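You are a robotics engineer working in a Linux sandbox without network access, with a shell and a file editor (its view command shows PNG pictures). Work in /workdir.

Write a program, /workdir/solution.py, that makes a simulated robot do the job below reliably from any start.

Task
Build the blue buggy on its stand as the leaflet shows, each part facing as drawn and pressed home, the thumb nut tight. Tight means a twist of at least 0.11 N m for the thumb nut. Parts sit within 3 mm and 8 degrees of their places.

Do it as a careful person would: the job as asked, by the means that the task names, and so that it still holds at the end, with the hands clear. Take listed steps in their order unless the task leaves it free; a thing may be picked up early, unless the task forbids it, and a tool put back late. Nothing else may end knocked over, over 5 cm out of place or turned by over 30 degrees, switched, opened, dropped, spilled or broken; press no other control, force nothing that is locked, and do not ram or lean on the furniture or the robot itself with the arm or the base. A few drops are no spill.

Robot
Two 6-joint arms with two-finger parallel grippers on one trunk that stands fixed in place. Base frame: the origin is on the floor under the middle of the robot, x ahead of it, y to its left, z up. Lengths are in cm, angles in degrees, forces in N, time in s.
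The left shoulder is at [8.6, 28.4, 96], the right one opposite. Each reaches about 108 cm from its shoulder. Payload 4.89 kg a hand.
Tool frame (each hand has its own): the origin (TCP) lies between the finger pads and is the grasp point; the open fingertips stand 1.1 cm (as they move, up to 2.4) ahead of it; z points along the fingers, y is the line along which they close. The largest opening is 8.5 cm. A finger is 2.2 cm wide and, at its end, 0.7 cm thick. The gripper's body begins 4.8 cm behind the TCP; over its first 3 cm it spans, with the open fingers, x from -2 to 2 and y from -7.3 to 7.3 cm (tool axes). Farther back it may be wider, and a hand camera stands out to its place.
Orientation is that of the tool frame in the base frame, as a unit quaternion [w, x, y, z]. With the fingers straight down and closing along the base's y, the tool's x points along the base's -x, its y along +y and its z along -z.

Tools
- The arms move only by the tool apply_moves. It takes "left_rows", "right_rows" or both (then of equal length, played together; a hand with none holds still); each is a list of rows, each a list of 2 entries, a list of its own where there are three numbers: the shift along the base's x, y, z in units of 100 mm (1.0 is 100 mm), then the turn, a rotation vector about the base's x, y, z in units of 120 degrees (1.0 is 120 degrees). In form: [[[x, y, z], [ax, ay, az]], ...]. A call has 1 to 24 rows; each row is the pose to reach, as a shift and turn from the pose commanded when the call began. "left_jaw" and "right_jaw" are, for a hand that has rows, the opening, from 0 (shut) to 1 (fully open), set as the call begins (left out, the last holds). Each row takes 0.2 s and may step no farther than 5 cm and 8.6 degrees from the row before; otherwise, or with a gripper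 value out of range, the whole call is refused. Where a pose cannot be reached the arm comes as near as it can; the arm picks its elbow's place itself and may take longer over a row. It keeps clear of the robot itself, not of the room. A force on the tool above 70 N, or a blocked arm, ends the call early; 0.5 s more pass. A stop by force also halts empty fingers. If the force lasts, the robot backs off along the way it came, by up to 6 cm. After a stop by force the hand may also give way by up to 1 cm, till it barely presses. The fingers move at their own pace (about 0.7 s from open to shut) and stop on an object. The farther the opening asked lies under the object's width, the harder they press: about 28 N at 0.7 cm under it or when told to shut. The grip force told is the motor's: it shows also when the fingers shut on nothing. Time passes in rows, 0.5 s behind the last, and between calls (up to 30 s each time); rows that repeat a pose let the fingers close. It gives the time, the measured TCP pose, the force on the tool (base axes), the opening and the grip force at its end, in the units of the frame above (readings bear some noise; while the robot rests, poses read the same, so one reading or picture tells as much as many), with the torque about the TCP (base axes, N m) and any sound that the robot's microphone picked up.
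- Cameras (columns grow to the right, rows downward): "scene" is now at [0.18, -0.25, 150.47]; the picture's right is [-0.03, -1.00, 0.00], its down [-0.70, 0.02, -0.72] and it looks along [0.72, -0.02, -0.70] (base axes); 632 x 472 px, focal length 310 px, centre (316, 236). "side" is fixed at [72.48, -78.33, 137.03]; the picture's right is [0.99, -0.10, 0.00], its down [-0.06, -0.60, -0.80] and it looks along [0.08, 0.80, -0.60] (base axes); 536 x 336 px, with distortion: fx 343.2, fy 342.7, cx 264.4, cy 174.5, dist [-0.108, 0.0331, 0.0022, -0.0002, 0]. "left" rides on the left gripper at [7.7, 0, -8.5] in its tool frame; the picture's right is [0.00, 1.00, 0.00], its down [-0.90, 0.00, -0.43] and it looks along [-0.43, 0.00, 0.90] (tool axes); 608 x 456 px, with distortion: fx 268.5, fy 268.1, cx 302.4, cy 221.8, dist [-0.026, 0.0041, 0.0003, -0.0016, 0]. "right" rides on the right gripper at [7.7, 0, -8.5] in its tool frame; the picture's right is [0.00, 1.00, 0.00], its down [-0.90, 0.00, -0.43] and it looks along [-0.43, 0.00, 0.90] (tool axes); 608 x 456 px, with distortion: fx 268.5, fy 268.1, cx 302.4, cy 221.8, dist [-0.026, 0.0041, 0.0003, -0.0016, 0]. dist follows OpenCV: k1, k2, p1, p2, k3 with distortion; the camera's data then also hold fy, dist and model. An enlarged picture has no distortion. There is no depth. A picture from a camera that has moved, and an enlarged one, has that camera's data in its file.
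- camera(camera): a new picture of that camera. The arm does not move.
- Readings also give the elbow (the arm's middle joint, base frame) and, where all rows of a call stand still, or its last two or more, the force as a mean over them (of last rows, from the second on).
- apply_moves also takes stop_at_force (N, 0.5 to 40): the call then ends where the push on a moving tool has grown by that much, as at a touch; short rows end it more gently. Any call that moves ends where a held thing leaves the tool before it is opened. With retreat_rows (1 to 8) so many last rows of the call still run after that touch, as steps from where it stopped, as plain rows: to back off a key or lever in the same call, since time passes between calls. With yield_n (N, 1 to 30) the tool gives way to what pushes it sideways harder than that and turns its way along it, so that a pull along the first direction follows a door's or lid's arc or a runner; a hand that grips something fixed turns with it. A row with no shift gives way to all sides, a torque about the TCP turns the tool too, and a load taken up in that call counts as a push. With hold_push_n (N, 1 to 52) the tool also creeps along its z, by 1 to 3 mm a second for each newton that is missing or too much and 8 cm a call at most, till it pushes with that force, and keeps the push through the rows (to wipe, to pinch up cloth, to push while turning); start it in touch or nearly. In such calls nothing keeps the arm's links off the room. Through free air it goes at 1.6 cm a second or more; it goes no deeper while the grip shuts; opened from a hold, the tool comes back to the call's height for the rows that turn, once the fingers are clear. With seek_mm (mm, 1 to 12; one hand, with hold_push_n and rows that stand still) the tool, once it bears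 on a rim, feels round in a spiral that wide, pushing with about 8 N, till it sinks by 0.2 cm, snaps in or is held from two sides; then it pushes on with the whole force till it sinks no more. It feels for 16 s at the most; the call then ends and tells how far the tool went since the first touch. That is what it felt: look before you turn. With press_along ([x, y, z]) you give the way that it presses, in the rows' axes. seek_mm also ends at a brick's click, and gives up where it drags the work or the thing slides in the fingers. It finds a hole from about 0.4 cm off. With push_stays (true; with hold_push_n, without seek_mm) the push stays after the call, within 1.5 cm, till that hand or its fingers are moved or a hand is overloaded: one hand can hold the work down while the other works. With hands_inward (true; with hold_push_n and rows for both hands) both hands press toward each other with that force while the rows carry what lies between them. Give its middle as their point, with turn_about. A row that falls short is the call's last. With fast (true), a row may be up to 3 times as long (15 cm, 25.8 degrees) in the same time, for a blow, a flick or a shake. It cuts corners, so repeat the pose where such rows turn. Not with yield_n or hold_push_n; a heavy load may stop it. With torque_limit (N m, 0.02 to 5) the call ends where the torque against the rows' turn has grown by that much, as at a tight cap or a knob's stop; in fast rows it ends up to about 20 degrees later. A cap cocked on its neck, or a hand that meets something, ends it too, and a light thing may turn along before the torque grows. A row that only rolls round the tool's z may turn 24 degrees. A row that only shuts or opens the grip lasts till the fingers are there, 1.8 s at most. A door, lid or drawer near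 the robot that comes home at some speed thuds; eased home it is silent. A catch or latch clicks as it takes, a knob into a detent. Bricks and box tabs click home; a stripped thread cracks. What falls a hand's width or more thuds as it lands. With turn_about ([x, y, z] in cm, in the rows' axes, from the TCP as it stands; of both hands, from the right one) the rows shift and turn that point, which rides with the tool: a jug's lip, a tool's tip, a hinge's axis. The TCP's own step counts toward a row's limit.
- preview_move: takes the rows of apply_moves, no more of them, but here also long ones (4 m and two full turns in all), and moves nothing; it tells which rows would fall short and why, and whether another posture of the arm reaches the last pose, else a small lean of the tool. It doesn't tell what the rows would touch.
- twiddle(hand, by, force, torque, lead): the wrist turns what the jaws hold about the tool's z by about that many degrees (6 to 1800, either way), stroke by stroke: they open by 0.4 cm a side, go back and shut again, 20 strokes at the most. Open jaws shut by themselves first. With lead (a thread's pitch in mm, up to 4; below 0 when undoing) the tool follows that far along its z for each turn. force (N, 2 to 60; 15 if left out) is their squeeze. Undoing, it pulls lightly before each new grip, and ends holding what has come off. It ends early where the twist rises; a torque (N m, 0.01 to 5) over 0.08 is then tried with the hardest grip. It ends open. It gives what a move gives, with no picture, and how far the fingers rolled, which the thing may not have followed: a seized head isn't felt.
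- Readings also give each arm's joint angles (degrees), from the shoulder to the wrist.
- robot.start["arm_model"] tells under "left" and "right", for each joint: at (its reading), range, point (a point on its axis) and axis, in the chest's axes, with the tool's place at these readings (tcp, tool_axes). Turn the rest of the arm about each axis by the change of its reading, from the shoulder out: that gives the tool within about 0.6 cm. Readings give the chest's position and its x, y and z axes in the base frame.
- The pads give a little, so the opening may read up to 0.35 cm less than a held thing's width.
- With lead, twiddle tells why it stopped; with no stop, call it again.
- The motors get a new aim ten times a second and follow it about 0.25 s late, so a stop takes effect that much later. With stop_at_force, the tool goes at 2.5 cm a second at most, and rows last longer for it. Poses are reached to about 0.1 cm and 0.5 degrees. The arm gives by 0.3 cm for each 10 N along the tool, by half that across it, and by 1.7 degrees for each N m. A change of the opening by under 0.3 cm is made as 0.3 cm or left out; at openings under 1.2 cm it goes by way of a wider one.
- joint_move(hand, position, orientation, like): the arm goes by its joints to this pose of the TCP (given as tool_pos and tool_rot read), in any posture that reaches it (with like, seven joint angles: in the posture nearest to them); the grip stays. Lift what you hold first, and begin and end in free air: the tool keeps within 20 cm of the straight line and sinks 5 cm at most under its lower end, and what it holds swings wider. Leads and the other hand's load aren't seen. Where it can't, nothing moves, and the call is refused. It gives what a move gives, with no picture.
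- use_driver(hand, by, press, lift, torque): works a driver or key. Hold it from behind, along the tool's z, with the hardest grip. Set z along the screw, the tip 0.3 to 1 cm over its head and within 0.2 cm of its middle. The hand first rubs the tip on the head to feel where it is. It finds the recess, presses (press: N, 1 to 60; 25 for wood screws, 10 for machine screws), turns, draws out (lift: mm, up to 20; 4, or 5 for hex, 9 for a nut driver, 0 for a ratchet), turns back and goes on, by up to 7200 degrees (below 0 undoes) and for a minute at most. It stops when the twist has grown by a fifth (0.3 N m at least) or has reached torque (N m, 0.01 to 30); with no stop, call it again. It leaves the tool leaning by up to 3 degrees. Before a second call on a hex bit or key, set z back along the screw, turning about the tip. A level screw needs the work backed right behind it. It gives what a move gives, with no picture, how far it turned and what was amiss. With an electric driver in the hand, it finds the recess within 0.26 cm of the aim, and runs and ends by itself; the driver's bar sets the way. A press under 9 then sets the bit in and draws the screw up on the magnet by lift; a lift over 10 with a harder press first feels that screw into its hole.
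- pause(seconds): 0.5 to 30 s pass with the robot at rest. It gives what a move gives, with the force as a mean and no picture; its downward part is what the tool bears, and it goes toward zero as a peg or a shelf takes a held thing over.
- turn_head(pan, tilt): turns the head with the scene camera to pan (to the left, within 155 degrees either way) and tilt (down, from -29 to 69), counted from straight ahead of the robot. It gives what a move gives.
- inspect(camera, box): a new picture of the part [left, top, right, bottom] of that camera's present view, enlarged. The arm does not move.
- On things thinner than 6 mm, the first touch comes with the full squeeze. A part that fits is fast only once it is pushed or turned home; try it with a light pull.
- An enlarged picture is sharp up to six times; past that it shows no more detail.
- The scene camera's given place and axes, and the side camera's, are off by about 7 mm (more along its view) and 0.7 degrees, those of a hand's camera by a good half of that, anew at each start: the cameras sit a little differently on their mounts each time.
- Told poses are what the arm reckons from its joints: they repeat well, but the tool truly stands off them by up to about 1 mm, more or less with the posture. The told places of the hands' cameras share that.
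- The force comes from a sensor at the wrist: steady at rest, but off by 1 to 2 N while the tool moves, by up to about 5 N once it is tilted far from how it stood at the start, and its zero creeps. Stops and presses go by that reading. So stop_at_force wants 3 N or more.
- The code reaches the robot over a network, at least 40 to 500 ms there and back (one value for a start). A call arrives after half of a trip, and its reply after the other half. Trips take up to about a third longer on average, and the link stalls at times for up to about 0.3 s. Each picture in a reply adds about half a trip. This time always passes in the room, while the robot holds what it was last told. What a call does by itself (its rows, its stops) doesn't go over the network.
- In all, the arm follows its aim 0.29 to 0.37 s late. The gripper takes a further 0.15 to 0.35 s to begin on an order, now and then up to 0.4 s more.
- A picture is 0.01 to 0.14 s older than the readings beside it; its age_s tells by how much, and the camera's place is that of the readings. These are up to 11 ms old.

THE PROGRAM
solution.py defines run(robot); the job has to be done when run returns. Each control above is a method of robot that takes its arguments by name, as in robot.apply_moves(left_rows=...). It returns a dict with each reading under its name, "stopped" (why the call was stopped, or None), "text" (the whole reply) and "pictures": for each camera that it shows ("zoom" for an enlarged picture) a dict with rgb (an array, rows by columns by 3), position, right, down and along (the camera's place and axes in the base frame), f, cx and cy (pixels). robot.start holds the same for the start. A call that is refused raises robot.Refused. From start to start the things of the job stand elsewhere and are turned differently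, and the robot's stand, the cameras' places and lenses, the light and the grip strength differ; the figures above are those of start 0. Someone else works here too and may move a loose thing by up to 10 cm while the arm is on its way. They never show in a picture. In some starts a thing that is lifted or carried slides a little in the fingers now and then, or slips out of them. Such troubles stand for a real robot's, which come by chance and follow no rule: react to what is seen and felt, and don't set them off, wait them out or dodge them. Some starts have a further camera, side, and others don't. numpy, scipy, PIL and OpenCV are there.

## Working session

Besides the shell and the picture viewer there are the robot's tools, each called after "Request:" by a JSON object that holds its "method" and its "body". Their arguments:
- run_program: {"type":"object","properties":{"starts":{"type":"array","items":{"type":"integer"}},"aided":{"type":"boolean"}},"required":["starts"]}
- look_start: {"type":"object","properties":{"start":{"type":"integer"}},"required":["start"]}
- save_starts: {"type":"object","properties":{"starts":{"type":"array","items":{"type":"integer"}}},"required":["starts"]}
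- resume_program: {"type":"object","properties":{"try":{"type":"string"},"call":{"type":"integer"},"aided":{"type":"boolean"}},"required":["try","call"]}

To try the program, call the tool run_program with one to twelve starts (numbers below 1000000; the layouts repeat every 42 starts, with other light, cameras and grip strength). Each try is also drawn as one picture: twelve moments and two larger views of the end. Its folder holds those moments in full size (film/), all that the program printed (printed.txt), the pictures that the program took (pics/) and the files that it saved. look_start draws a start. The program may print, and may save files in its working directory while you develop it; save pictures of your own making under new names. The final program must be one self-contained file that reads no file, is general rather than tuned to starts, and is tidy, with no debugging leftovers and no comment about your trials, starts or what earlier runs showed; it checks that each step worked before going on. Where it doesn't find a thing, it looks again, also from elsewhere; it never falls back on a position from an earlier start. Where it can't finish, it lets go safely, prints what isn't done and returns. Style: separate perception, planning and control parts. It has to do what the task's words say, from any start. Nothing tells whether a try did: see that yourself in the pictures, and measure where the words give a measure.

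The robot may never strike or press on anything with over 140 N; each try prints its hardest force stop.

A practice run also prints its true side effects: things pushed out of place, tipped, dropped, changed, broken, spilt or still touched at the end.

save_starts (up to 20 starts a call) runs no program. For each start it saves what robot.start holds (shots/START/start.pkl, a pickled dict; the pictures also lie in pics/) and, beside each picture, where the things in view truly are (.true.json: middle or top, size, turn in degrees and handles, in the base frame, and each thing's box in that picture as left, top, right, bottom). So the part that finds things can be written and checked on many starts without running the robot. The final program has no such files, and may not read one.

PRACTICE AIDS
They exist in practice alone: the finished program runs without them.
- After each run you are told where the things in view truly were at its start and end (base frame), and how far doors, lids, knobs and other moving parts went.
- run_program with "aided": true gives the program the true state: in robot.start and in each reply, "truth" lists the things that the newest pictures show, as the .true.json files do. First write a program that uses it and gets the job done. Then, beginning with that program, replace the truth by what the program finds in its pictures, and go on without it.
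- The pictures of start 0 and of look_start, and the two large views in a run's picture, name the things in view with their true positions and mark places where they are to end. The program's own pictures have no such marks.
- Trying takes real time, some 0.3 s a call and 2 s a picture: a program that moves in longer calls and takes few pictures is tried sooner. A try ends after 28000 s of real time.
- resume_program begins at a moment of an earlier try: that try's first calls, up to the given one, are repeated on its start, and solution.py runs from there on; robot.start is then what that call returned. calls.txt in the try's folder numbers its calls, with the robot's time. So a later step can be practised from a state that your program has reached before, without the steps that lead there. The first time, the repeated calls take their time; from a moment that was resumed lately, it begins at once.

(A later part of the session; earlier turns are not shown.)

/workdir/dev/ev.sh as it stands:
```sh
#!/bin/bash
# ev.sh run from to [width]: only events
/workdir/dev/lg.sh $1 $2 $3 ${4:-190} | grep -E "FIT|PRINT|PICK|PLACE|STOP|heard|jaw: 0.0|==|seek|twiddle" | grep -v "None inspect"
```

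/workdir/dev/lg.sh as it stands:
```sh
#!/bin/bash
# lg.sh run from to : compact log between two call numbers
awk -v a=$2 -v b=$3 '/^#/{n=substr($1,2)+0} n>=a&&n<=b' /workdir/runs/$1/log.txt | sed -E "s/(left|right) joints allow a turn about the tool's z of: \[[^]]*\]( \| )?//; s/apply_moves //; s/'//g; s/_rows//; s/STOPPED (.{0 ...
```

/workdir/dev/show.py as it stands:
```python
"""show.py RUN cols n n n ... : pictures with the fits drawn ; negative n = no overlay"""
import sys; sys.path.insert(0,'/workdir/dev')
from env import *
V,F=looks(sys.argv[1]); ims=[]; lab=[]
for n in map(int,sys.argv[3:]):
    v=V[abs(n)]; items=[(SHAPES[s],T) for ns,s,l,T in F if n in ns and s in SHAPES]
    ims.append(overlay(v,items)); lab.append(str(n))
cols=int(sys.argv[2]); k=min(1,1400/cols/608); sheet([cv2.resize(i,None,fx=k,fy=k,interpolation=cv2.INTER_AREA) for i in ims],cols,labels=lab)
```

```bash
cd /workdir; cat src/52_build.py
```

```text
class Carrier:
    """Takes parts up, watches how they sit in the fingers, and lays them down."""

    def __init__(self, world, arms, planner):
        self.world, self.arms, self.planner = world, arms, planner
        self.taken_from = None

    def pick(self, part):
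        """Gives the hand that holds the part.

        One that the hand's camera can't see from there is taken only if it has just been found.
        """
        pick = self.planner.pick(part)
        if pick is None:
            self.nudge(part)
            raise Cramped("the fingers can't get at it")
        hand, part.pose = self.arms.hands[pick.side], pick.twin
        tool = part.pose @ pick.hold.poses
        out = way_out(tool)
        self.planner.failures.append(tool)
        self.arms.travel(hand, shifted(tool, CLEARANCE * out), pick.opening)
        view = hand.look(part.middle, part.shape.radius + 1.5)
        fit = judge([view], part.shape, part.pose, 0.3, belief(part.pose, 0.1, 2),
                    self.world.things(part))
        if not (part.doubtful if fit.hidden else fit.edges > 0.45):
            raise Setback("it doesn't show where it was")
        if not fit.hidden:
            part.pose, tool = fit.pose, fit.pose @ pick.hold.poses
        hand.glide(shifted(tool, 2.4 * out))
        if hand.feel(tool) > 0.2:
            raise Setback('the fingers met something on their way down')
        hand.set_gap(0)
        part.missed_widths += (pick.hold.widths,)
        if not -0.45 < hand.gap - pick.hold.widths < 0.25:
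            hand.set_gap(pick.opening)
            raise Setback('the fingers shut on something of another width')
        aside = self.planner.way_clear(part, tool, pick.hold.widths)
        hand.load, hand.grip, self.taken_from = part, inverse(pick.hold.poses), shifted(tool, aside)
        if aside.any():
            hand.glide(shifted(self.taken_from, 0.3 * Z))
        hand.glide(shifted(self.taken_from, CLEARANCE * out))
        if not fit.hidden:
            self.see_load(hand)
        self.planner.failures.pop()
        part.missed_widths = part.missed_widths[:-1]
        return hand

    def nudge(self, part):
        """Pushes a part to where the fingers can get at it, if there is a way to."""
        push = self.planner.nudge(part)
        if push is not None:
            hand, way = self.arms.hands[push.side], unit(push.stroke)
            self.planner.failures.append(push.tool)
            self.arms.travel(hand, shifted(push.tool, CLEARANCE * Z), 0)
            if hand.feel(push.tool) < 0.2:
                left = hand.feel(shifted(push.tool, push.stroke), 4, 0.25)
                part.pose = shifted(part.pose, (push.outcomes[0] - part.pose)[:3, 3] *
                                    max(1 - left / NUDGE, 0))
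                part.blocked_ways += (way,) * int(left > 0.5)
                hand.glide(shifted(hand.pose, -0.2 * way))
            self.lift_off(hand)

    def see_load(self, hand, view=None):
        """Measures how the part sits in the fingers; gives whether it has sunk in them."""
        part = hand.load
        part.pose = hand.pose @ hand.grip
        view = view or hand.look(part.middle, part.shape.radius + 1.5)
        fit = find_in_hand(view, part, hand.pose, hand.grip, self.world.things(part))
        if fit.edges < 0.5 or hand.gap < hand.EMPTY:
            raise Setback("it doesn't show in the fingers")
        before, part.pose = part.pose, fit.pose
        if not part.unread:
            read_mark([view], part, self.world)
        hand.grip = inverse(hand.pose) @ part.pose
        shift = part.middle - apply(before, part.shape.middle)
        turned = apart(before, part.kind.nearest_twin(part.pose, before))[1] > 6
        if turned or norm(np.cross(shift, way_out(hand.pose))) > 0.3:
            raise Setback('it has shifted in the fingers')
        return norm(shift) > 0.25

    def carry(self, hand, due=True):
        """Brings the held part before its next place; gives its pose there, and if that's its slot.

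        A part that isn't due yet goes to a rest on the table.
        """
        part = hand.load
        for _ in range(5):
            place = self.planner.place(hand.side, part, hand.grip, hand.gap, due)
            if place is None:
                break
            where, in_slot = place
            back = -self.world.way_in(part) * part.slot.hover if in_slot else 2 * Z
            self.planner.failures.append(where @ inverse(hand.grip))
            self.arms.travel(hand, shifted(self.planner.failures[-1], back))
            self.planner.failures.pop()
            if not self.see_load(hand):
                return place
        self.planner.failures.append(self.taken_from)
        raise Setback('it sits badly in the fingers')

    def lay_down(self, hand, where):
        tool = where @ inverse(hand.grip)
        hand.glide(shifted(tool, Z))
        hand.feel(tool, 3, 0.15)
        hand.load.laid += (where[2, :3],)
        self.planner.failures.append(tool)
        self.release(hand)

    def release(self, hand):
        part, hand.load = hand.load, None
        part.pose = hand.pose @ hand.grip
        hand.set_gap(hand.gap + 2 * SWEEP + 0.2)
        self.lift_off(hand)

    def lift_off(self, hand):
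        hand.glide(shifted(hand.pose, CLEARANCE * way_out(hand.pose)))

    def put_back(self, hand):
        """Returns what a hand holds to where it was taken from; notes where a lost part fell."""
        part = hand.load
        hand.set_gap(0)
        if hand.gap < hand.EMPTY:
            hand.load, part.pose = None, hand.pose @ hand.grip
            drop = part.middle[2] - self.world.floor_under(part.middle) - 1
            part.pose = shifted(part.pose, -drop * Z)
            return
        self.arms.travel(hand, shifted(self.taken_from, CLEARANCE * way_out(self.taken_from)))
        hand.feel(self.taken_from, 3, 0.2)
        self.release(hand)


class Fitter:
    """Puts held parts into their slots, drives them home and checks them."""

    SEATING_FORCE, SNAP_FORCES = 10, (12, 16, 20, 25, 32)
    NUT_TORQUE = 0.17
    SUNK_BESIDE = -0.25  # A part that sinks so far past home with no snap is beside its socket.
    MET_EARLY = 0.25  # A touch so far before the socket's rim is with something else.
    SEEK_WIDTHS, PROBES = (2, 3, 4, 5, 5), (0.2, -0.2, -0.38, 0.38, 0)

    def __init__(self, link, world, arms, planner, scout, carrier):
        self.link, self.world, self.arms = link, world, arms
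        self.planner, self.scout, self.carrier = planner, scout, carrier
        self.backing = None

    def insert(self, hand, where):
        """Feels the held part into its slot, drives it home and lets go of it."""
        part, slot = hand.load, hand.load.slot
        place, snaps = inverse(self.world.chassis.pose) @ where, self.link.snaps
        if slot.sideways:
            self._back_up(hand, part)
        allowance, probes = np.zeros(3), iter(self.PROBES)
        for width in self.SEEK_WIDTHS:
            chassis, way = self._line_up(hand, place), self.world.way_in(part)
            home = shifted(chassis @ place @ inverse(hand.grip), allowance)
            if self._enter(hand, home, way, width) or self.link.snaps > snaps:
                if slot.pitch:
                    hand.load, part.pose = None, hand.pose @ hand.grip
                    return self._tighten(hand, part)
                self._drive(hand, part, home, snaps)
                if part.fast and slot.snaps or self._has_entered(hand, chassis):
                    return self.carrier.release(hand)
            short = hand.short_of(home, way)
            astray = (hand.pose - home)[:3, 3] + short * way
            if short < slot.too_deep and norm(astray) > 0.15:
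                allowance -= np.clip(astray, -0.15, 0.15)
            elif short < slot.too_deep:
                # One picture tells least along its line of sight, so the socket is sought there.
                sight = (hand.pose @ hand.mount)[:3, 3] - part.middle
                allowance = next(probes) * unit(sight - (sight @ way) * way)
            hand.glide(shifted(hand.pose, -way * (slot.hover - short)))
        self.planner.failures.append(home)
        raise Setback("it doesn't go in")

    def _enter(self, hand, home, way, width):
        """Feels the held part into the mouth of its slot; gives whether it has gone in."""
        slot = hand.load.slot
        rim = slot.depth + slot.lead_in
        hand.glide(shifted(home, -way * (rim + 0.3)))
        hand.feel(home, 4, 0.12)
        print(slot.name, 'left', hand.short_of(home, way))  #DEV
        if not slot.too_deep < hand.short_of(home, way) < rim + self.MET_EARLY:
            return False
        if hand.short_of(home, way) > min(slot.bite + 0.15, slot.mouth):
            hand.push(way, hand.short_of(home, way) + 0.2, 8)
            print(slot.name, 'left after push', hand.short_of(home, way))  #DEV
        if hand.short_of(home, way) > slot.mouth:
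            hand.seek(way, width)
            print(slot.name, 'left after seek', hand.short_of(home, way))  #DEV
        aside = norm(np.cross((home - hand.pose)[:3, 3], way))
        return aside < 0.5 and \
            self.SUNK_BESIDE < hand.short_of(home, way) < max(slot.bite + 0.25, slot.mouth)

    def _line_up(self, hand, place):
        """Measures the held part and the chassis in one picture; gives the chassis' pose."""
        part, world = hand.load, self.world
        for _ in range(3):
            view = hand.look(apply(world.chassis.pose @ place, part.shape.middle),
                             part.shape.radius + 3.5)
            self.carrier.see_load(hand, view)
            prior = belief(world.chassis.pose, 0.15, 0.3)
            chassis = judge([view], CHASSIS, world.chassis.pose, 0.3, prior,
                            world.things(world.chassis), 1200)
            if chassis.edges < 0.42 and chassis.seen > 40:
                world.chassis.doubtful = True
                raise Setback("the chassis isn't where it was")
            hover = shifted(chassis.pose @ place, -world.way_in(part) * part.slot.hover)
            if apart(part.pose, hover)[0] < 0.3 and apart(part.pose, hover)[1] < 3:
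                break
            hand.glide(hover @ inverse(hand.grip))
        return chassis.pose

    def _has_entered(self, hand, chassis):
        part = hand.load
        view = hand.look(apply(hand.pose @ hand.grip, part.shape.middle), part.shape.radius + 2)
        fit = find_in_hand(view, part, hand.pose, hand.grip, self.world.things(part))
        if fit.confirmed:
            hand.grip = inverse(hand.pose) @ fit.pose
        short, aside, _ = misfit(part, chassis, hand.pose @ hand.grip)
        least = part.slot.bite / 2 if part.slot.snaps else self.SUNK_BESIDE
        return least < short < part.slot.mouth + 0.05 and aside < 0.45

    def _drive(self, hand, part, home, snaps):
        """Presses a part home, harder and harder till a snap is heard, if it's one that snaps."""
        way = self.world.way_in(part)

        def press(force):
            pushes = [(hand, way, max(hand.short_of(home, way), 0))]
            self.arms.press(pushes + [(self.backing, -way, 0)] if self.backing else pushes, force)
            print(part.slot.name, 'force', force, self.link.snaps > snaps or not part.slot.snaps, 'left', hand.short_of(home, way))  #DEV
            return hand.short_of(home, way)

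        for force in self.SNAP_FORCES if part.slot.snaps else [self.SEATING_FORCE]:
            short = press(force)
            part.fast = self.link.snaps > snaps or not part.slot.snaps
            if part.fast and short > 0.1:
                press(force)
            if part.fast or short < -0.7 or force >= part.slot.most_force:
                return

    def _tighten(self, hand, part):
        """Screws on the nut that the fingers stand round."""
        for _ in range(6):
            part.fast = hand.screw(1800, part.slot.pitch, self.NUT_TORQUE)
            if part.fast or hand.gap < hand.EMPTY:
                break
        self.carrier.lift_off(hand)

    def _back_up(self, hand, part):
        """Sets the other hand's fingertips against the far end of the axle that takes a push."""
        way, hub = self.world.way_in(part), self.world.goal(part)[:3, 3]
        on_axle = [p for p in self.world.parts if p.fitted and p.kind in (MOTOR, WHEEL)]
        far = max(on_axle, key=lambda p: (p.pose[:3, 3] - hub) @ way)
        helper = self.arms.other(hand)
        plan = self.planner.touch(far, np.zeros(3), -way, [helper.side])
        if plan is None:
            raise Setback("the other hand can't back it up")
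        self.arms.join(helper, shifted(plan[1], 1.5 * way), 0)
        self.backing = helper
        helper.feel(shifted(plan[1], -0.1 * way), 3, 0.1)

    def withdraw(self):
        """Takes a backing hand off the buggy."""
        if self.backing:
            helper, self.backing = self.backing, None
            outward = SIDES[helper.side] * self.world.chassis.pose[:3, 1]
            helper.glide(shifted(helper.pose, 2 * outward))
            self.arms.park(helper)

    def check(self, part):
        """Looks whether a part is home; where it's nearly so, drives it on and looks again."""
        for tries_left in (2, 1, 0):
            self.withdraw()
            short, aside, degrees = self.scout.inspect(part)
            if aside > 0.4 or short > part.slot.depth + 0.3 or degrees > 15:
                part.fast = False
                raise Setback("it isn't in its place")
            if short < 0.17 and degrees < 5 and part.fast or \
                    not tries_left and np.hypot(short, aside) < 0.25 and degrees < 7:
                part.fitted = True
                return
            if tries_left:
                (self._retighten if part.slot.pitch else self._press)(part)
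        raise Setback("it doesn't go home")

    def _press(self, part):
        """Presses on a part with the shut fingertips."""
        way, snaps = self.world.way_in(part), self.link.snaps
        sides = [part.slot.side] if part.slot.sideways else list(SIDES)
        was_fast = part.fast
        for point in part.kind.press_points:
            plan = self.planner.touch(part, np.array(point), way, sides)
            if plan is not None:
                hand, tool = self.arms.hands[plan[0]], plan[1]
                self.arms.travel(hand, shifted(tool, -1.2 * way), 0)
                if part.slot.sideways:
                    self._back_up(hand, part)
                hand.feel(shifted(tool, 0.3 * way), 4, 0.15)
                self._drive(hand, part, shifted(tool, part.slot.bite * way), snaps)
                hand.glide(shifted(tool, -1.2 * way))
        part.fast |= was_fast

    def _retighten(self, part):
        side, tool, opening = self.planner.regrip(part)
        hand = self.arms.hands[side]
        self.arms.travel(hand, shifted(tool, 2 * Z), opening)
        if hand.feel(tool) > 0.2:
            raise Setback('the fingers met something on their way down')
        self._tighten(hand, part)


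class Builder:
    """Puts the parts on, one after the other."""

    MOST_STAGES, MOST_SETBACKS = 30, 10

    def __init__(self, robot):
        link, self.world = Link(robot), World()
        self.arms = Arms(link, self.world)
        self.planner = GraspPlanner(self.world, {s: h.arm for s, h in self.arms.hands.items()})
        self.scout = Scout(link, self.world, self.arms)
        self.carrier = Carrier(self.world, self.arms, self.planner)
        self.fitter = Fitter(link, self.world, self.arms, self.planner, self.scout, self.carrier)

    def build(self):
        self.scout.survey()
        for part in self.world.parts:
            if part.kind is WHEEL:
                self.make_room(part)
            self.install(part)
        for part in self.world.parts[:-1]:
            if part.slot.snaps and part.kind is not CONTROLLER:
                self.review(part)

    def report(self):
        missing = [part.slot.name for part in self.world.parts if not part.fitted]
        unsure = [part.slot.name for part in self.world.parts if part.fitted and not part.fast]
        if missing:
            print(f"Not done: {', '.join(missing)}.")
        if unsure:
            print(f"In place, but not found to snap home or come tight: {', '.join(unsure)}.")
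        if not missing and not unsure:
            print('The buggy is built.')

    def install(self, part):
        """Takes a part into its slot; after a setback it's looked for and taken anew."""
        setbacks = 0
        for _ in range(self.MOST_STAGES):
            try:
                self.let_go()
                self._advance(part)
            except Setback as setback:
                print(f'{part.slot.name}: {setback}')
                setbacks += setback.weight
            if part.fitted:
                return
            if setbacks >= self.MOST_SETBACKS:
                break
            part.doubtful = True
        raise Setback(f"the {part.slot.name} couldn't be put on")

    def _advance(self, part):
        """Takes the part one stage on: to a rest on the table, or into its slot."""
        if self.world.chassis.doubtful:
            self.scout.locate_chassis()
        if part.doubtful or part.pose is None:
            self.scout.locate(part)
        short, aside, degrees = misfit(part, self.world.chassis.pose, part.pose)
        part.fast &= np.hypot(short, aside) < 1.5
        if not part.fast and (short > part.slot.depth - 0.1 or aside > 0.4 or degrees > 15):
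            hand = self.carrier.pick(part)
            where, in_slot = self.carrier.carry(hand)
            if not in_slot:
                return self.carrier.lay_down(hand, where)
            self.fitter.insert(hand, where)
        self.fitter.check(part)

    def make_room(self, wheel):
        """Moves away the loose parts that a wheel would keep the fingers from."""
        for part in self.world.parts:
            for _ in range(4 if part.slot.holder is None and not part.fitted else 0):
                try:
                    self.let_go()
                    if part.doubtful:
                        self.scout.locate(part)
                    if not self.planner.hemmed_in(part, wheel):
                        break
                    hand = self.carrier.pick(part)
                    self.carrier.lay_down(hand, self.carrier.carry(hand, due=False)[0])
                except Setback as setback:
                    print(f'{part.slot.name}: {setback}')
                part.doubtful = True

    def review(self, part):
        """Looks again whether a part sits as it should, and sees to it if it doesn't."""
        try:
            short, aside, degrees = self.scout.inspect(part)
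            part.fitted = np.hypot(short, aside) < 0.27 and degrees < 7
        except Setback:
            part.fitted, part.doubtful = False, True
        if not part.fitted:
            self.install(part)

    def let_go(self):
        """Takes the hands off the buggy, and has them lay down what they hold."""
        self.fitter.withdraw()
        for hand in self.arms.hands.values():
            if hand.load:
                self.carrier.put_back(hand)


def run(robot):
    builder = Builder(robot)
    for step in (builder.build, builder.let_go, builder.arms.park_both):
        try:
            step()
        except (Setback, ArithmeticError, LookupError, ValueError) as trouble:
            print(f'Stopped: {trouble}.')
    builder.report()
```

```bash
cd /workdir; cat src/50_scout.py src/40_control.py
```

```text
# ======================================================================================
# The job
# ======================================================================================

class Scout:
    """Takes the cameras round to find the chassis, the cards and the parts."""

    HEAD_ANGLES = ((0, 42), (20, 42), (-20, 42), (0, 55), (0, 30))
    CALIBRATION_OUTLOOKS = ((100, 15), (30, 35), (10, 0), (-50, 20))

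    def __init__(self, link, world, arms):
        self.world, self.arms, self.head = world, arms, Head(link)

    def survey(self):
        world = self.world
        self.arms.park_both()
        front, fit = self._spot_chassis()
        world.set_up(levelled(fit.pose))
        world.edge = find_table_edge(front, world)
        sightings = [(front, fit)]
        for hand in self.arms.hands.values():
            sightings += self._calibration_round(hand)
        world.set_up(levelled(calibrate(sightings, world.chassis.pose)))
        world.edge = find_table_edge(front, world)
        overview = self._overlook()
        world.bare_places = find_bare_places(overview, world)
        for side, view in zip(SIDES, overview[:2]):
            overview += self._find_card(side, view)
        for side in reversed(SIDES):
            parts = [part for part in world.parts if part.slot.side == side]
            for part in sorted(parts, key=lambda p: (p.slot.holder is None, -p.shape.radius)):
                with suppress(Lost):
                    self.locate(part, overview)
        right, left = (part for part in world.parts if part.kind is LAMP)
        if right.pose is not None and left.pose is not None and right.middle[1] > left.middle[1]:
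            right.pose, left.pose = left.pose, right.pose

    def _spot_chassis(self):
        for angles in self.HEAD_ANGLES:
            wide = self.head.face(*angles)
            ahead = np.array([80, 0, self.world.level])
            learn_white([self.head.look(ahead, 30)])
            for near in spot_chassis(wide, self.world.level):
                view = self.head.look(near - 2 * Z, 22)
                fit = find_chassis(view, near, 4)
                if fit.good:
                    return view, fit
        raise Setback("the chassis isn't to be seen")

    def _calibration_round(self, hand):
        """Fits of the chassis in views from several sides."""
        target, views = apply(self.world.chassis.pose, -X), []
        for heading, lean in self.CALIBRATION_OUTLOOKS:
            rot = outlook(-SIDES[hand.side] * heading, lean)
            tool = sighting_poses(hand.mount, target, 28, rot)
            if np.isfinite(hand.arm.strain(hand.arm.solve(tool[None]))[0]):
                self.arms.travel(hand, tool, FULL_OPENING)
                views.append(hand.look(target, 11))
        learn_white(views)
        sightings = sight_chassis(views, self.world.chassis.pose[:3, 3])
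        if len(sightings) < 2:
            raise Setback(f"the {hand.side} camera doesn't make out the chassis")
        return sightings

    def _overlook(self):
        """The scene camera's views of the table to the right and to the left of the stand."""
        self.arms.park_both()
        middle = self.world.chassis.pose[:3, 3] - 3 * Z
        return [self.head.look(middle + 23 * sign * Y, 27) for sign in SIDES.values()]

    def _find_card(self, side, overview):
        """Finds a card and the holders on it; gives the hand camera's views of it."""
        world, card = self.world, self.world.cards[side]
        card.pose = find_card(overview, side, world).pose
        views = self.look_round(self.arms.hands[side], card, 2, 34, 17)
        fit = fit_card(views, card, world)
        if not fit.good:
            fit = max((find_card(view, side, world) for view in views), key=lambda f: f.score)
            card.pose = fit.pose
            fit = fit_card(views, card, world)
        card.pose = fit.pose
        for part in world.parts:
            if part.slot.side == side and part.slot.holder is not None:
                part.pose = card.pose @ part.slot.holder
        return views

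    def nearest_hand(self, point):
        """The hand on that side of the robot; near the middle, the one that is already out."""
        return max(self.arms.hands.values(), key=lambda hand: SIDES[hand.side] * point[1] +
                   24 * (apart(hand.pose, hand.parking)[0] > 1))

    def look_round(self, hand, thing, count, distance, half, earlier=()):
        """Pictures of a thing from several sides."""
        lookouts = Lookouts(hand.arm, hand.mount, Relief(self.world), thing,
                            self.world.things(thing), distance)
        if not len(lookouts.tools):
            raise Setback(f"the {hand.side} camera can't be brought there")
        views = list(earlier)
        for _ in range(count):
            tool = lookouts.best(hand.pose, [view.eye for view in views])
            self.arms.travel(hand, tool, FULL_OPENING)
            views.append(hand.look(thing.middle, half))
        return views

    def look_closely(self, part):
        """Measures a part's pose, if it lies about where it's believed to."""
        hand, half = self.nearest_hand(part.middle), max(part.shape.radius + 2, 4.5)
        views, part.unread = [], False
        for count in (2, 1):
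            views = self.look_round(hand, part, count, 23, half, views)
            fit = find_near(views, part, self.world)
            part.pose = part.kind.nearest_twin(fit.pose, part.pose)
            part.unread = not read_mark(views, part, self.world)
            if fit.score < 0.75 or fit.good and not part.unread:
                break
        if not fit.good or overlaps(part.shape, fit.pose, self.world.things(part)):
            part.pose = None
            return False
        self.world.settle(part)
        return True

    def _sweep(self, side):
        """A hand camera's views of the table and the chassis on its side."""
        hand, views = self.arms.hands[side], []
        for x, y, heading in ((-8, 8, 60), (8, 8, 60), (12, 26, 20), (-8, 30, 0)):
            target = apply(self.world.chassis.pose, (x, SIDES[side] * y, -3))
            tool = sighting_poses(hand.mount, target, 33, outlook(-SIDES[side] * heading, 5))
            if np.isfinite(hand.arm.strain(hand.arm.solve(tool[None]))[0]):
                self.arms.travel(hand, tool, FULL_OPENING)
                views.append(hand.look(target, 18))
        return views

    def _look_about(self, where):
        """Wide views of the place where a part was last known to be."""
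        spot = Thing(NUT.shape, where)
        return self.look_round(self.nearest_hand(spot.middle), spot, 2, 33, 16)

    def locate(self, part, overview=()):
        """Finds a loose part: where it's believed to be, else wherever its like shows."""
        last, side, tried = part.pose, part.slot.side, []
        if last is not None and self.look_closely(part):
            return
        other = next(s for s in SIDES if s != side)
        for take_views in (lambda: overview, lambda: () if last is None else self._look_about(last),
                           self._overlook, partial(self._sweep, side), partial(self._sweep, other)):
            fits = find_loose(take_views(), part, self.world)
            fits.sort(key=lambda fit: -fit.score - 0.5 * (
                SIDES[side] * (fit.pose[1, 3] - self.world.chassis.pose[1, 3]) > 0))
            for fit in [f for f in fits if all(apart(f.pose, t)[0] > 1.5 for t in tried)][:3]:
                tried.append(fit.pose)
                part.pose = fit.pose
                if self.look_closely(part):
                    return
        raise Lost(f"the {part.slot.name} isn't to be found")

    def locate_chassis(self):
        chassis = self.world.chassis
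        for hand in self.arms.hands.values():
            fit = track_chassis(self.look_round(hand, chassis, 2, 32, 18), self.world, 11)
            if fit.edges > 0.45:
                self.world.move_chassis(fit.pose)
                chassis.doubtful = False
                return
        raise Lost("the chassis isn't to be found")

    def inspect(self, part):
        """Measures how a part that has been put into its slot sits there."""
        world = self.world
        views = self.look_round(self.nearest_hand(part.middle), part, 2, 23, part.shape.radius + 4)
        chassis = track_chassis(views, world, 2.5)
        if chassis.edges < 0.45:
            world.chassis.doubtful = True
            raise Setback("the chassis isn't where it was")
        goal = chassis.pose @ part.slot.place
        distance, degrees = apart(goal, world.goal(part))
        if distance > 0.25 or degrees > 1.5:
            world.move_chassis(chassis.pose)
        fit = max((judge(views, part.shape, start, 0.3, belief(start, 0.5, 8), world.things(part))
                   for start in (part.pose, part.kind.nearest_twin(goal, part.pose))),
                  key=lambda fit: fit.evidence)
        if not fit.confirmed:
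            raise Setback("it doesn't show in its place")
        part.pose = fit.pose
        read_mark(views, part, world)
        return misfit(part, chassis.pose, part.pose)


# ======================================================================================
# Control
# ======================================================================================

class Setback(Exception):
    """A step didn't go as planned; its weight counts toward giving a part up."""
    weight = 1


class Lost(Setback):
    """A search found nothing."""
    weight = 3


class Cramped(Setback):
    """The fingers have no room round a part."""
    weight = 0.5


class Link:
    """The robot's controls, its newest readings, and how many snaps it has heard."""

    def __init__(self, robot):
        self.robot, self.readings, self.snaps = robot, dict(robot.start), 0

    def call(self, control, **arguments):
        try:
            reply = getattr(self.robot, control)(**arguments)
        except self.robot.Refused as refusal:
            raise Setback(f'{control} was refused: {refusal}') from refusal
        self.readings.update(reply)
        self.snaps += any(sound in str(reply.get('heard')) for sound in ('snap', 'click'))
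        return reply

    def enlarge(self, name, box):
        return self.call('inspect', camera=name, box=box)['pictures']['zoom']


class Head:
    """The scene camera."""

    def __init__(self, link):
        self.link, self.camera = link, Camera(link.readings['pictures']['scene'])
        self.told = None

    def face(self, pan, tilt):
        """Turns the head and takes in all that it sees."""
        self.link.call('turn_head', pan=pan, tilt=tilt)
        view = View(self.link.call('camera', camera='scene')['pictures']['scene'], self.camera)
        self.told = view.told
        return view

    def look(self, point, half):
        box = self.camera.box_around(self.told, point, half)
        return View(self.link.enlarge('scene', box), self.camera)


class Hand:
    """One arm with its gripper and camera.

    Its pose is where the tool is measured to be; its aim is where it was last told to be.
    """

    GIVE, EMPTY = 0.045, 0.5

    def __init__(self, link, side):
        start = link.readings
        chest = pose(start['chest position'], squared(start['chest axes']))
        self.link, self.side = link, side
        self.arm = Kinematics(start['arm_model'][side], chest)
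        self.camera = Camera(start['pictures'][side])
        self.pose = self.aim = self._told_pose()
        self.mount = inverse(self.pose) @ told_pose(start['pictures'][side])
        self.parking = pose((52, 47 * SIDES[side], 106), DOWN)
        self.load = self.grip = None

    def _told_pose(self):
        w, *vector = self.link.readings[f'{self.side}_tool_rot']
        return pose(self.link.readings[f'{self.side}_tool_pos'],
                    Rotation.from_quat([*vector, w]).as_matrix())

    @property
    def gap(self):
        return float(np.clip(self.link.readings[f'{self.side}_finger_gap'], 0, FULL_OPENING))

    @property
    def force(self):
        return np.array(self.link.readings[f'{self.side}_ft_force'])

    def short_of(self, goal, way):
        return (goal - self.pose)[:3, 3] @ way

    def rows(self, poses):
        twists = [twist_between(self.aim, p) for p in poses]
        return {f'{self.side}_rows': [[list(t[:3] / 10), list(np.degrees(t[3:]) / 120)]
                                      for t in twists]}

    def arrive(self, path, stopped):
        """Takes in the readings after a move; a stop leaves the aim at the tool, or beside it."""
        self.pose = self._told_pose()
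        if not stopped:
            self.aim = path[-1]
        elif "row's line" in stopped:
            way = unit((path[-1] - path[0])[:3, 3])
            self.aim = shifted(path[-1], -way * self.short_of(path[-1], way))
        else:
            self.aim = self.pose

    def _play(self, poses, gap=None, **options):
        if gap is not None:
            options[f'{self.side}_jaw'] = float(min(gap / FULL_OPENING, 1))
        reply = self.link.call('apply_moves', **self.rows(poses), **options)
        self.arrive([self.aim, *poses], reply['stopped'])
        if gap is None:
            self.check_load()
        return reply

    def check_load(self):
        if self.load and self.gap < self.EMPTY:
            raise Setback('it has slipped out of the fingers')

    def follow(self, path, gap=None, **options):
        """Moves through free air."""
        while path:
            near = list(itertools.takewhile(lambda p: apart(self.aim, p)[1] < 90, path[:24]))
            reply = self._play(near, gap, **options)
            distance, degrees = apart(self.pose, near[-1])
            miss = twist_between(self.aim, self.pose)
            self.aim = twisted(self.aim, miss * (0.8 if distance > 0.2 or degrees > 1 else 0.3))
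            if reply['stopped'] or distance > 0.8 or degrees > 4:
                raise Setback(f'the {self.side} arm fell short ({reply["stopped"]})')
            path, gap = path[len(near):], None

    def glide(self, goal):
        self.follow(straight_path(self.aim, goal, 0.8))

    def feel(self, goal, force=5, step=0.4):
        """Moves slowly, till it meets something; gives the distance that is left."""
        path = straight_path(self.aim, goal, step)
        while path:
            if self._play(path[:24], stop_at_force=force)['stopped']:
                break
            path = path[24:]
        return apart(self.pose, goal)[0]

    def push(self, way, distance, force):
        """Moves straight on from where the tool stands, till it's held up by the force."""
        self.feel(shifted(pose(self.pose[:3, 3], self.aim[:3, :3]), distance * way), force, 0.12)

    def set_gap(self, gap):
        self._play([self.aim], gap)

    def seek(self, way, width):
        """Feels round for an opening, in a spiral some mm wide, with a light push."""
        before = self.force
        reply = self._play([self.aim] * 2, hold_push_n=8, press_along=list(way), seek_mm=width)
        if not reply['stopped']:
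            self.aim = shifted(self.pose, self.GIVE * (before - self.force))

    def screw(self, degrees, pitch, torque):
        """Turns what the fingers stand round; gives whether the twist rose to the torque."""
        reply = self.link.call('twiddle', hand=self.side, by=degrees, force=20, torque=torque,
                               lead=pitch)
        self.pose = self.aim = self._told_pose()
        return 'torque asked' in str(reply['stopped'])

    def look(self, point, half):
        box = self.camera.box_around(self.pose @ self.mount, point, half)
        view = View(self.link.enlarge(self.side, box), self.camera)
        self.pose = view.told @ inverse(self.mount)
        view.blockers.append((gripper_shape(round(self.gap, 1)), self.pose))
        return view

    def outline(self, gap):
        """Points on the hand, at its present opening and at another, and on its load."""
        points = [all_gripper_points(width) for width in (self.gap, gap) if width is not None]
        if self.load:
            points.append(apply(self.grip, self.load.shape.skin_points[:300]))
        return np.concatenate(points)


class Arms:
    """Moves the two hands about, one at a time, with the other one parked."""

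    def __init__(self, link, world):
        self.link, self.world = link, world
        self.hands = {side: Hand(link, side) for side in SIDES}

    def park(self, hand):
        if apart(hand.pose, hand.parking)[0] < 1:
            return
        if self.world.edge is None:
            hand.follow(thinned(hand.arm, next(crossings(hand.arm, hand.aim, hand.parking))))
        else:
            self.join(hand, hand.parking, None if hand.load else FULL_OPENING)

    def park_both(self):
        for hand in self.hands.values():
            self.park(hand)

    def press(self, pushes, force):
        """Drives hands on, each along a way and by some play, up to the force; then eases off."""
        paths = {}
        for hand, way, play in pushes:
            start = pose(hand.pose[:3, 3], hand.aim[:3, :3])
            reach = play + 0.3 + 1.3 * hand.GIVE * force
            paths[hand] = [shifted(start, way * gone) for gone in np.linspace(0, reach, 24)]
        if not self._play_together(paths, stop_at_force=force):
            self._play_together({hand: [hand.pose] for hand in paths})
        for hand in paths:
            hand.check_load()

    def _play_together(self, paths, **options):
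        for hand, path in paths.items():
            options.update(hand.rows(path))
        stopped = self.link.call('apply_moves', **options)['stopped']
        for hand, path in paths.items():
            hand.arrive(path, stopped)
        return stopped

    def other(self, hand):
        return next(other for other in self.hands.values() if other is not hand)

    def travel(self, hand, goal, gap=None):
        self.park(self.other(hand))
        self.join(hand, goal, gap)

    def join(self, hand, goal, gap=None):
        """Moves a hand on its own side of the buggy, leaving the other one where it is."""
        relief = Relief(self.world, hand.load)
        legs = plan_route(hand.arm, relief, hand.aim, goal, hand.outline(gap))
        if legs is None:
            raise Setback(f'the {hand.side} arm has no way to go')
        lift, crossing, descent = legs
        hand.follow(lift)
        hand.follow(crossing, gap)
        if gap is not None and abs(hand.gap - gap) > 0.35:
            hand.set_gap(gap)
        hand.follow(descent, stop_at_force=10)
```

```bash
cd /workdir; dev/lg.sh 028_start234 590 612 260; echo ----; dev/lg.sh 028_start257 445 456 260
```

```text
#590 1329.0 {left: 4} -> [76.55, 18.29, 81.02] F[-0.1, -0.4, 0.7] gap 6.01  
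#591 None inspect {camera: left, box: [227, 171, 373, 280]}  
   FIT pick sensor [591] e0.85 p0.84 n376 [76.31 18.32 75.36] up [ 1.   -0.    0.09] [-0.03 -0.01 -0.02 -0.04  0.04  0.01]
#592 1330.5 {left: 2} -> [76.58, 18.3, 79.96] F[-0.5, -0.2, 1.7] gap 6.01  
#593 1332.6 {left: 7, stop_at_force: 5} -> [76.56, 18.24, 77.58] F[-0.4, -0.5, 0.6] gap 6.01  
#594 1334.7 {left: 1, left_jaw: 0.0} -> [76.56, 18.22, 77.57] F[-0.1, -0.2, 1.4] gap 4.49  
#595 1336.5 {left: 5} -> [76.52, 18.22, 81.04] F[0.0, -0.2, 1.3] gap 4.49  
#596 None inspect {camera: left, box: [211, 197, 390, 331]}  
   FIT find_in_hand sensor [596] e0.79 p0.80 n378 [76.25 18.22 78.82] up [ 1.   -0.    0.09] [-0.04 -0.06 -0.04 -0.01 -0.28 -0.02]
#597 1339.2 {left: 6} -> [76.45, 18.21, 105.06] F[0.4, -0.8, 0.1] gap 4.49  
#598 1341.7 {left: 8} -> [66.72, 18.97, 104.97] F[3.0, -1.3, -1.3] gap 4.49  
#599 1345.3 {left: 21, stop_at_force: 10} -> [69.18, 18.04, 99.66] F[2.2, -1.1, -0.6] gap 4.49  left hand out of reach, approached as far as the arm can: row 7 (row 7: joint 3 at its end (1 is at the shoulder); short by 1.0 cm and 0.0 degrees)
#600 1346.8 {left: 2, left_jaw: 0.7} -> [69.17, 18.05, 99.65] F[2.3, -1.1, -0.7] gap 5.97  heard: thud, thud
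#601 1348.6 {left: 1, left_jaw: 0.0} -> [69.17, 18.05, 99.65] F[2.3, -0.8, -0.9] gap 0.0  
PRINT distance sensor: it has slipped out of the fingers
#602 1349.6 {left: 1, left_jaw: 0.0} -> [69.17, 18.05, 99.65] F[2.5, -1.0, -0.6] gap 0.0  
== locate distance sensor
#603 1351.1 {left: 2} -> [66.61, 19.05, 105.15] F[2.2, -0.6, -0.9] gap 0.0  
PRINT distance sensor: the left arm fell short (None)
== locate distance sensor
#604 1354.1 {left: 10, left_jaw: 1.0} -> [65.68, 18.85, 87.96] F[0.4, 0.2, 0.9] gap 8.51  
#605 None inspect {camera: left, box: [246, 184, 354, 265]}  
#606 1357.5 {left: 12, left_jaw: 1.0} -> [67.68, 15.4, 87.08] F[0.8, -0.4, 0.5] gap 8.51  
#607 1359.3 {left: 5} -> [68.35, 14.13, 86.8] F[0.5, -0.4, -0.2] gap 8.51  
#608 None inspect {camera: left, box: [246, 180, 356, 262]}  
   FIT find_near sensor [605, 608] e0.33 p0.01 n794 [68.07 16.6  76.11] up [-0.4   0.52  0.76] [  -0.39   -1.37    1.22  -44.98 -150.14   42.39]
#609 1362.1 {left: 3, left_jaw: 1.0} -> [67.68, 8.11, 95.08] F[0.1, -0.8, -1.0] gap 8.51  
#610 None inspect {camera: left, box: [173, 123, 433, 318]}  
#611 1365.6 {left: 12, left_jaw: 1.0} -> [65.43, 17.03, 96.32] F[0.6, -1.5, 0.6] gap 8.51  
#612 1367.8 {left: 7} -> [64.17, 21.9, 96.98] F[0.4, -0.9, 0.4] gap 8.51  
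----
#445 1049.2 {right: 3} -> [79.02, -8.88, 91.73] F[0.3, 1.3, -1.0] gap 5.59  
#446 1051.4 {right: 7} -> [81.59, -6.2, 91.82] F[-0.1, 0.2, -0.6] gap 5.59  
#447 1053.2 {right: 8, stop_at_force: 10} -> [82.28, -6.0, 89.83] F[0.0, 1.3, 0.2] gap 5.59  right hand out of reach, approached as far as the arm can: row 3 (row 3: joint 3 at its end (1 is at the shoulder); short by 0.8 cm and 0.0 degrees)
#448 1055.0 {right: 2, right_jaw: 0.83} -> [82.27, -5.99, 89.82] F[0.1, 1.1, 0.6] gap 7.08  heard: thud
#449 1056.8 {right: 1, right_jaw: 0.0} -> [82.27, -5.98, 89.81] F[0.2, 1.3, 0.6] gap 0.0  
PRINT battery pack: it has slipped out of the fingers
#450 1057.7 {right: 1, right_jaw: 0.0} -> [82.27, -5.99, 89.81] F[0.1, 1.3, 0.6] gap 0.0  
== locate battery pack
#451 1059.0 {right: 1} -> [81.03, -6.58, 92.4] F[0.2, 0.5, -0.2] gap 0.0  
PRINT battery pack: the right arm fell short (None)
== locate battery pack
#452 1061.5 {right: 8, right_jaw: 1.0} -> [82.23, -8.76, 87.69] F[-0.6, 0.9, 0.3] gap 8.51  
#453 None inspect {camera: right, box: [244, 175, 362, 263]}  
#454 1065.1 {right: 12, right_jaw: 1.0} -> [75.55, -7.57, 85.38] F[0.4, -0.2, 1.4] gap 8.51  
#455 None inspect {camera: right, box: [243, 177, 362, 266]}  
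   FIT find_near pack [453, 455] e0.74 p0.65 n629 [84.17 -8.   76.99] up [ 0.14  0.98 -0.13] [  1.62  -0.46   1.99  78.97 -43.08  73.43]
   PICK battery pack right cost 32.1 hold 1.2 w 2.78 open 4.3 tilt 45 at [2.13 1.64 0.  ]
#456 1070.6 {right: 12, right_jaw: 0.5} -> [79.65, -8.37, 84.81] F[-0.1, -0.8, 0.0] gap 4.32  
```

```bash
cd /workdir; dev/ev.sh 028_start252 190 275 | cut -c1-200; echo; dev/ev.sh 028_start257 640 700 | cut -c1-200
```

```text
#192 411.3 {left: 1, left_jaw: 0.0} -> [70.26, 23.72, 77.72] F[0.3, 0.3, 1.2] gap 2.0  
   FIT find_in_hand clamp [194] e0.78 p0.47 n293 [70.17 23.72 79.32] up [0.01 0.   1.  ] [-0.07 -0.04 -0.02  0.16 -0.02  0.02]
#197 419.8 {left: 1, left_jaw: 0.0} -> [75.34, 13.61, 86.61] F[0.3, 0.7, 0.6] gap 0.0  
PRINT motor clamp: it has slipped out of the fingers
#198 421.0 {left: 1, left_jaw: 0.0} -> [75.34, 13.61, 86.61] F[0.6, 0.7, 0.4] gap 0.0  
== locate motor clamp
   FIT find_near clamp [200, 203] e0.69 p0.74 n664 [72.84 13.66 75.  ] up [ 0.05 -0.   -1.  ] [  -2.43    0.1    -0.58 -179.76    7.78   -4.78]
   PICK motor clamp None
#204 447.4 {left: 7, left_jaw: 0.0} -> [69.4, 8.71, 80.78] F[0.4, 0.4, 0.8] gap 0.0  
PRINT motor clamp: the fingers cant get at it
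== locate motor clamp
   FIT find_near clamp [210, 213] e0.70 p0.76 n800 [73.71 13.72 74.99] up [-0.  0. -1.] [   0.08    0.15   -0.01   12.53 -176.82    0.12]
   PICK motor clamp left cost 9.2 hold 1.2 w 2.00 open 2.6 tilt 0 at [ 0.   -0.3   2.13]
   FIT pick clamp [216] e0.90 p0.55 n306 [73.73 13.74 74.98] up [0.   0.01 1.  ] [ 0.03  0.02 -0.01  0.18  0.04  0.08]
#218 477.9 {left: 6, stop_at_force: 5} -> [73.76, 13.4, 77.77] F[-0.3, -0.1, 0.5] gap 2.6 STOPPED stopped in row 6 (left hand): force
PRINT motor clamp: the fingers met something on their way down
== locate motor clamp
   FIT find_near clamp [221, 224] e0.87 p0.78 n633 [73.73 13.74 74.97] up [-0.01  0.   -1.  ] [ -0.     0.    -0.01 -37.36 175.56   0.75]
   PICK motor clamp left cost 9.6 hold 3.1 w 2.00 open 2.6 tilt 1 at [ 0.   -0.9   2.33]
   FIT pick clamp [226] e0.90 p0.55 n304 [73.67 13.7  74.98] up [0.01 0.   1.  ] [-0.06 -0.04  0.01 -0.05  0.02  0.01]
#228 498.3 {left: 6, stop_at_force: 5} -> [73.84, 12.74, 77.57] F[-0.1, -0.3, 0.9] gap 2.6 STOPPED stopped in row 6 (left hand): force
PRINT motor clamp: the fingers met something on their way down
== locate motor clamp
   FIT find_near clamp [231, 234] e0.76 p0.70 n800 [73.7  13.73 75.02] up [ 0.01 -0.   -1.  ] [   0.03    0.03    0.04   37.13 -174.88   -0.14]
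   PICK motor clamp left cost 11.8 hold 2.3 w 2.00 open 2.6 tilt 15 at [ 0.   -0.32  2.29]
   FIT pick clamp [237] e0.90 p0.66 n296 [73.69 13.71 75.02] up [-0.01 -0.    1.  ] [-0.01 -0.02 -0.01  0.07 -0.16  0.09]
#239 522.5 {left: 7, stop_at_force: 5} -> [73.81, 13.37, 77.72] F[0.0, 0.0, 1.2] gap 2.55 STOPPED stopped in row 7 (left hand): force
PRINT motor clamp: the fingers met something on their way down
== locate motor clamp
   FIT find_near clamp [242, 245] e0.78 p0.65 n800 [73.71 13.74 75.02] up [ 0.01 -0.   -1.  ] [   0.02    0.03    0.     37.42 -175.96    0.04]
   PICK motor clamp left cost 12.7 hold 2.5 w 2.00 open 2.6 tilt 23 at [ 0.   -0.02  2.31]
   FIT pick clamp [247] e0.88 p0.77 n335 [73.74 13.73 74.98] up [-0.01  0.01  1.  ] [ 0.03 -0.01 -0.03  0.34  0.01  0.04]
#249 543.8 {left: 7, stop_at_force: 5} -> [73.76, 13.71, 77.7] F[0.2, 0.1, 1.3] gap 2.65 STOPPED stopped in row 7 (left hand): force
PRINT motor clamp: the fingers met something on their way down
== locate motor clamp
   FIT find_near clamp [252, 255] e0.82 p0.76 n737 [73.77 13.73 75.02] up [-0.01  0.   -1.  ] [  0.03  -0.     0.04 -37.27 174.74   0.89]
   PICK motor clamp left cost 12.3 hold 0.7 w 2.00 open 2.6 tilt 1 at [0.   0.   2.13]
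   FIT pick clamp [258] e0.90 p0.66 n317 [73.81 13.74 75.01] up [0.01 0.01 1.  ] [ 0.04  0.   -0.01  0.14  0.47  0.01]
#260 566.1 {left: 6, stop_at_force: 5} -> [73.84, 13.67, 77.9] F[0.4, 0.2, 1.1] gap 2.55 STOPPED stopped in row 6 (left hand): force
PRINT motor clamp: the fingers met something on their way down
== locate motor clamp
   FIT find_near clamp [263, 266] e0.85 p0.75 n613 [73.78 13.75 74.96] up [-0.01  0.   -1.  ] [ -0.04   0.01  -0.05 -37.56 175.74   0.9 ]
   PICK motor clamp right cost 14.3 hold 2.6 w 2.00 open 2.6 tilt 23 at [ 0.   -0.34  2.38]
   FIT pick clamp [270] e0.88 p0.47 n329 [73.78 13.72 74.96] up [0.01 0.   1.  ] [ 0.01 -0.02 -0.    0.06  0.21  0.  ]
#273 594.3 {right: 1, right_jaw: 0.0} -> [73.87, 13.38, 77.42] F[1.5, -1.5, 2.8] gap 2.0  
   FIT find_in_hand clamp [275] e0.78 p0.31 n292 [73.77 13.68 78.37] up [0.01 0.   1.  ] [-0.08 -0.03 -0.05 -0.23 -0.05 -0.09]
   PLACE slot=True [82.2   0.02 81.28] up [-0. -0.  1.] tilt 23

   FIT find_in_hand sensor [641] e0.70 p0.78 n361 [82.54 15.66 79.06] up [ 0.98 -0.   -0.18] [ 0.02 -0.01 -0.02 -0.38 -0.09  0.27]
#644 1408.5 {left: 1, left_jaw: 0.0} -> [80.71, 11.17, 85.06] F[-0.2, 0.8, -1.0] gap 0.0  
PRINT distance sensor: it has slipped out of the fingers
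#645 1409.5 {left: 1, left_jaw: 0.0} -> [80.71, 11.17, 85.06] F[-0.1, 0.8, -0.8] gap 0.0  
== locate distance sensor
   FIT find_near sensor [647, 650] e0.76 p0.88 n785 [78.34 11.3  75.36] up [ 0.69 -0.01  0.72] [ -2.36   0.13   0.01 -20.59 -53.33 -28.09]
   PICK distance sensor left cost 17.0 hold 3.0 w 4.50 open 5.1 tilt 29 at [1.26 0.   1.21]
   FIT pick sensor [653] e0.76 p0.89 n400 [78.33 11.3  75.37] up [ 0.69 -0.01  0.72] [0.   0.01 0.01 0.01 0.33 0.02]
#655 1428.1 {left: 6, stop_at_force: 5} -> [78.26, 11.38, 78.46] F[-1.8, -0.3, 1.2] gap 5.08 STOPPED stopped in row 6 (left hand): force
PRINT distance sensor: the fingers met something on their way down
== locate distance sensor
   FIT find_near sensor [658, 661] e0.76 p0.87 n800 [78.35 11.28 75.33] up [ 0.7  -0.01  0.72] [ 0.02 -0.03 -0.04 -0.01  0.35  0.15]
   PICK distance sensor left cost 21.9 hold 3.0 w 4.50 open 5.1 tilt 29 at [1.26 0.   1.21]
   FIT pick sensor [665] e0.78 p0.89 n400 [78.33 11.29 75.34] up [ 0.7  -0.01  0.72] [-0.02  0.01  0.01  0.04 -0.02 -0.13]
#667 1449.4 {left: 7, stop_at_force: 5} -> [78.21, 11.32, 78.44] F[-2.8, 0.6, 1.9] gap 5.08 STOPPED stopped in row 7 (left hand): force
PRINT distance sensor: the fingers met something on their way down
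== locate distance sensor
   FIT find_near sensor [670, 673] e0.76 p0.87 n800 [78.34 11.3  75.37] up [ 0.7  -0.01  0.72] [ 0.01  0.01  0.02 -0.01  0.02  0.18]
   PICK distance sensor left cost 25.9 hold 3.0 w 4.50 open 5.1 tilt 29 at [1.26 0.   1.21]
   FIT pick sensor [677] e0.77 p0.89 n400 [78.32 11.3  75.37] up [ 0.7  -0.01  0.72] [-0.03  0.    0.    0.01  0.01 -0.17]
#679 1470.6 {left: 7, stop_at_force: 5} -> [78.17, 11.34, 78.15] F[-2.8, -0.7, 1.8] gap 5.08 STOPPED stopped in row 7 (left hand): force
PRINT distance sensor: the fingers met something on their way down
== locate distance sensor
   FIT find_near sensor [682, 685] e0.70 p0.87 n800 [78.35 11.28 75.35] up [ 0.7  -0.    0.72] [ 0.04 -0.02 -0.02 -0.09  0.19  0.1 ]
   PICK distance sensor left cost 29.4 hold 4.4 w 4.50 open 6.0 tilt 1 at [1.9 0.  1.9]
   FIT pick sensor [688] e0.78 p0.90 n400 [78.38 11.26 75.36] up [ 0.7  -0.01  0.72] [ 0.02 -0.02  0.01  0.13 -0.13 -0.15]
#691 1492.5 {left: 1, left_jaw: 0.0} -> [78.34, 11.31, 78.71] F[0.3, -0.1, -0.2] gap 4.49  
   FIT find_in_hand sensor [693] e0.77 p0.85 n386 [78.34 11.26 78.81] up [ 0.7  -0.01  0.71] [-0.05  0.02 -0.03 -0.11  0.1   0.17]
   PLACE slot=False [ 75.49 -19.06  75.77] up [1. 0. 0.] tilt 45
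   FIT find_in_hand sensor [698] e0.83 p0.56 n386 [ 75.84 -18.98  77.25] up [1.   0.   0.01] [ 0.01  0.   -0.01 -0.01  0.06 -0.06]
#700 1511.9 {left: 7, stop_at_force: 3} -> [73.58, -19.6, 77.8] F[4.8, -1.9, -0.7] gap 4.49 STOPPED stopped in row 7 (left hand): force
```

```bash
cd /workdir; dev/lg.sh 028_start252 214 219 400; dev/lg.sh 028_start257 653 656 400; python3 dev/show.py 028_start252 3 210 213 216 221 224 226; cp v.png v1.png; python3 dev/show.py 028_start257 3 647 650 653 658 661 665; cp v.png v2.png
```

```text
#214 472.1 {left: 12, left_jaw: 0.31} -> [73.27, 13.29, 81.28] F[0.0, -0.2, 0.9] gap 2.65  
#215 473.6 {left: 2} -> [73.77, 13.43, 80.59] F[-0.2, 0.3, 0.9] gap 2.65  
#216 None inspect {camera: left, box: [193, 157, 418, 325]}  
   FIT pick clamp [216] e0.90 p0.55 n306 [73.73 13.74 74.98] up [0.   0.01 1.  ] [ 0.03  0.02 -0.01  0.18  0.04  0.08]
#217 475.5 {left: 2} -> [73.76, 13.43, 79.51] F[0.2, 0.2, 1.3] gap 2.65  
#218 477.9 {left: 6, stop_at_force: 5} -> [73.76, 13.4, 77.77] F[-0.3, -0.1, 0.5] gap 2.6 STOPPED stopped in row 6 (left hand): force
PRINT motor clamp: the fingers met something on their way down
== locate motor clamp
#219 479.4 {left: 1} -> [73.85, 13.44, 80.79] F[0.4, 0.2, 0.2] gap 2.65  
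#653 None inspect {camera: left, box: [228, 229, 374, 339]}  
   FIT pick sensor [653] e0.76 p0.89 n400 [78.33 11.3  75.37] up [ 0.69 -0.01  0.72] [0.   0.01 0.01 0.01 0.33 0.02]
#654 1426.2 {left: 2} -> [78.2, 11.36, 80.13] F[-2.0, -0.2, 1.5] gap 5.08  
#655 1428.1 {left: 6, stop_at_force: 5} -> [78.26, 11.38, 78.46] F[-1.8, -0.3, 1.2] gap 5.08 STOPPED stopped in row 6 (left hand): force
PRINT distance sensor: the fingers met something on their way down
== locate distance sensor
#656 1429.3 {left: 1} -> [78.23, 11.38, 80.47] F[-1.1, -0.5, 0.7] gap 5.08  
```

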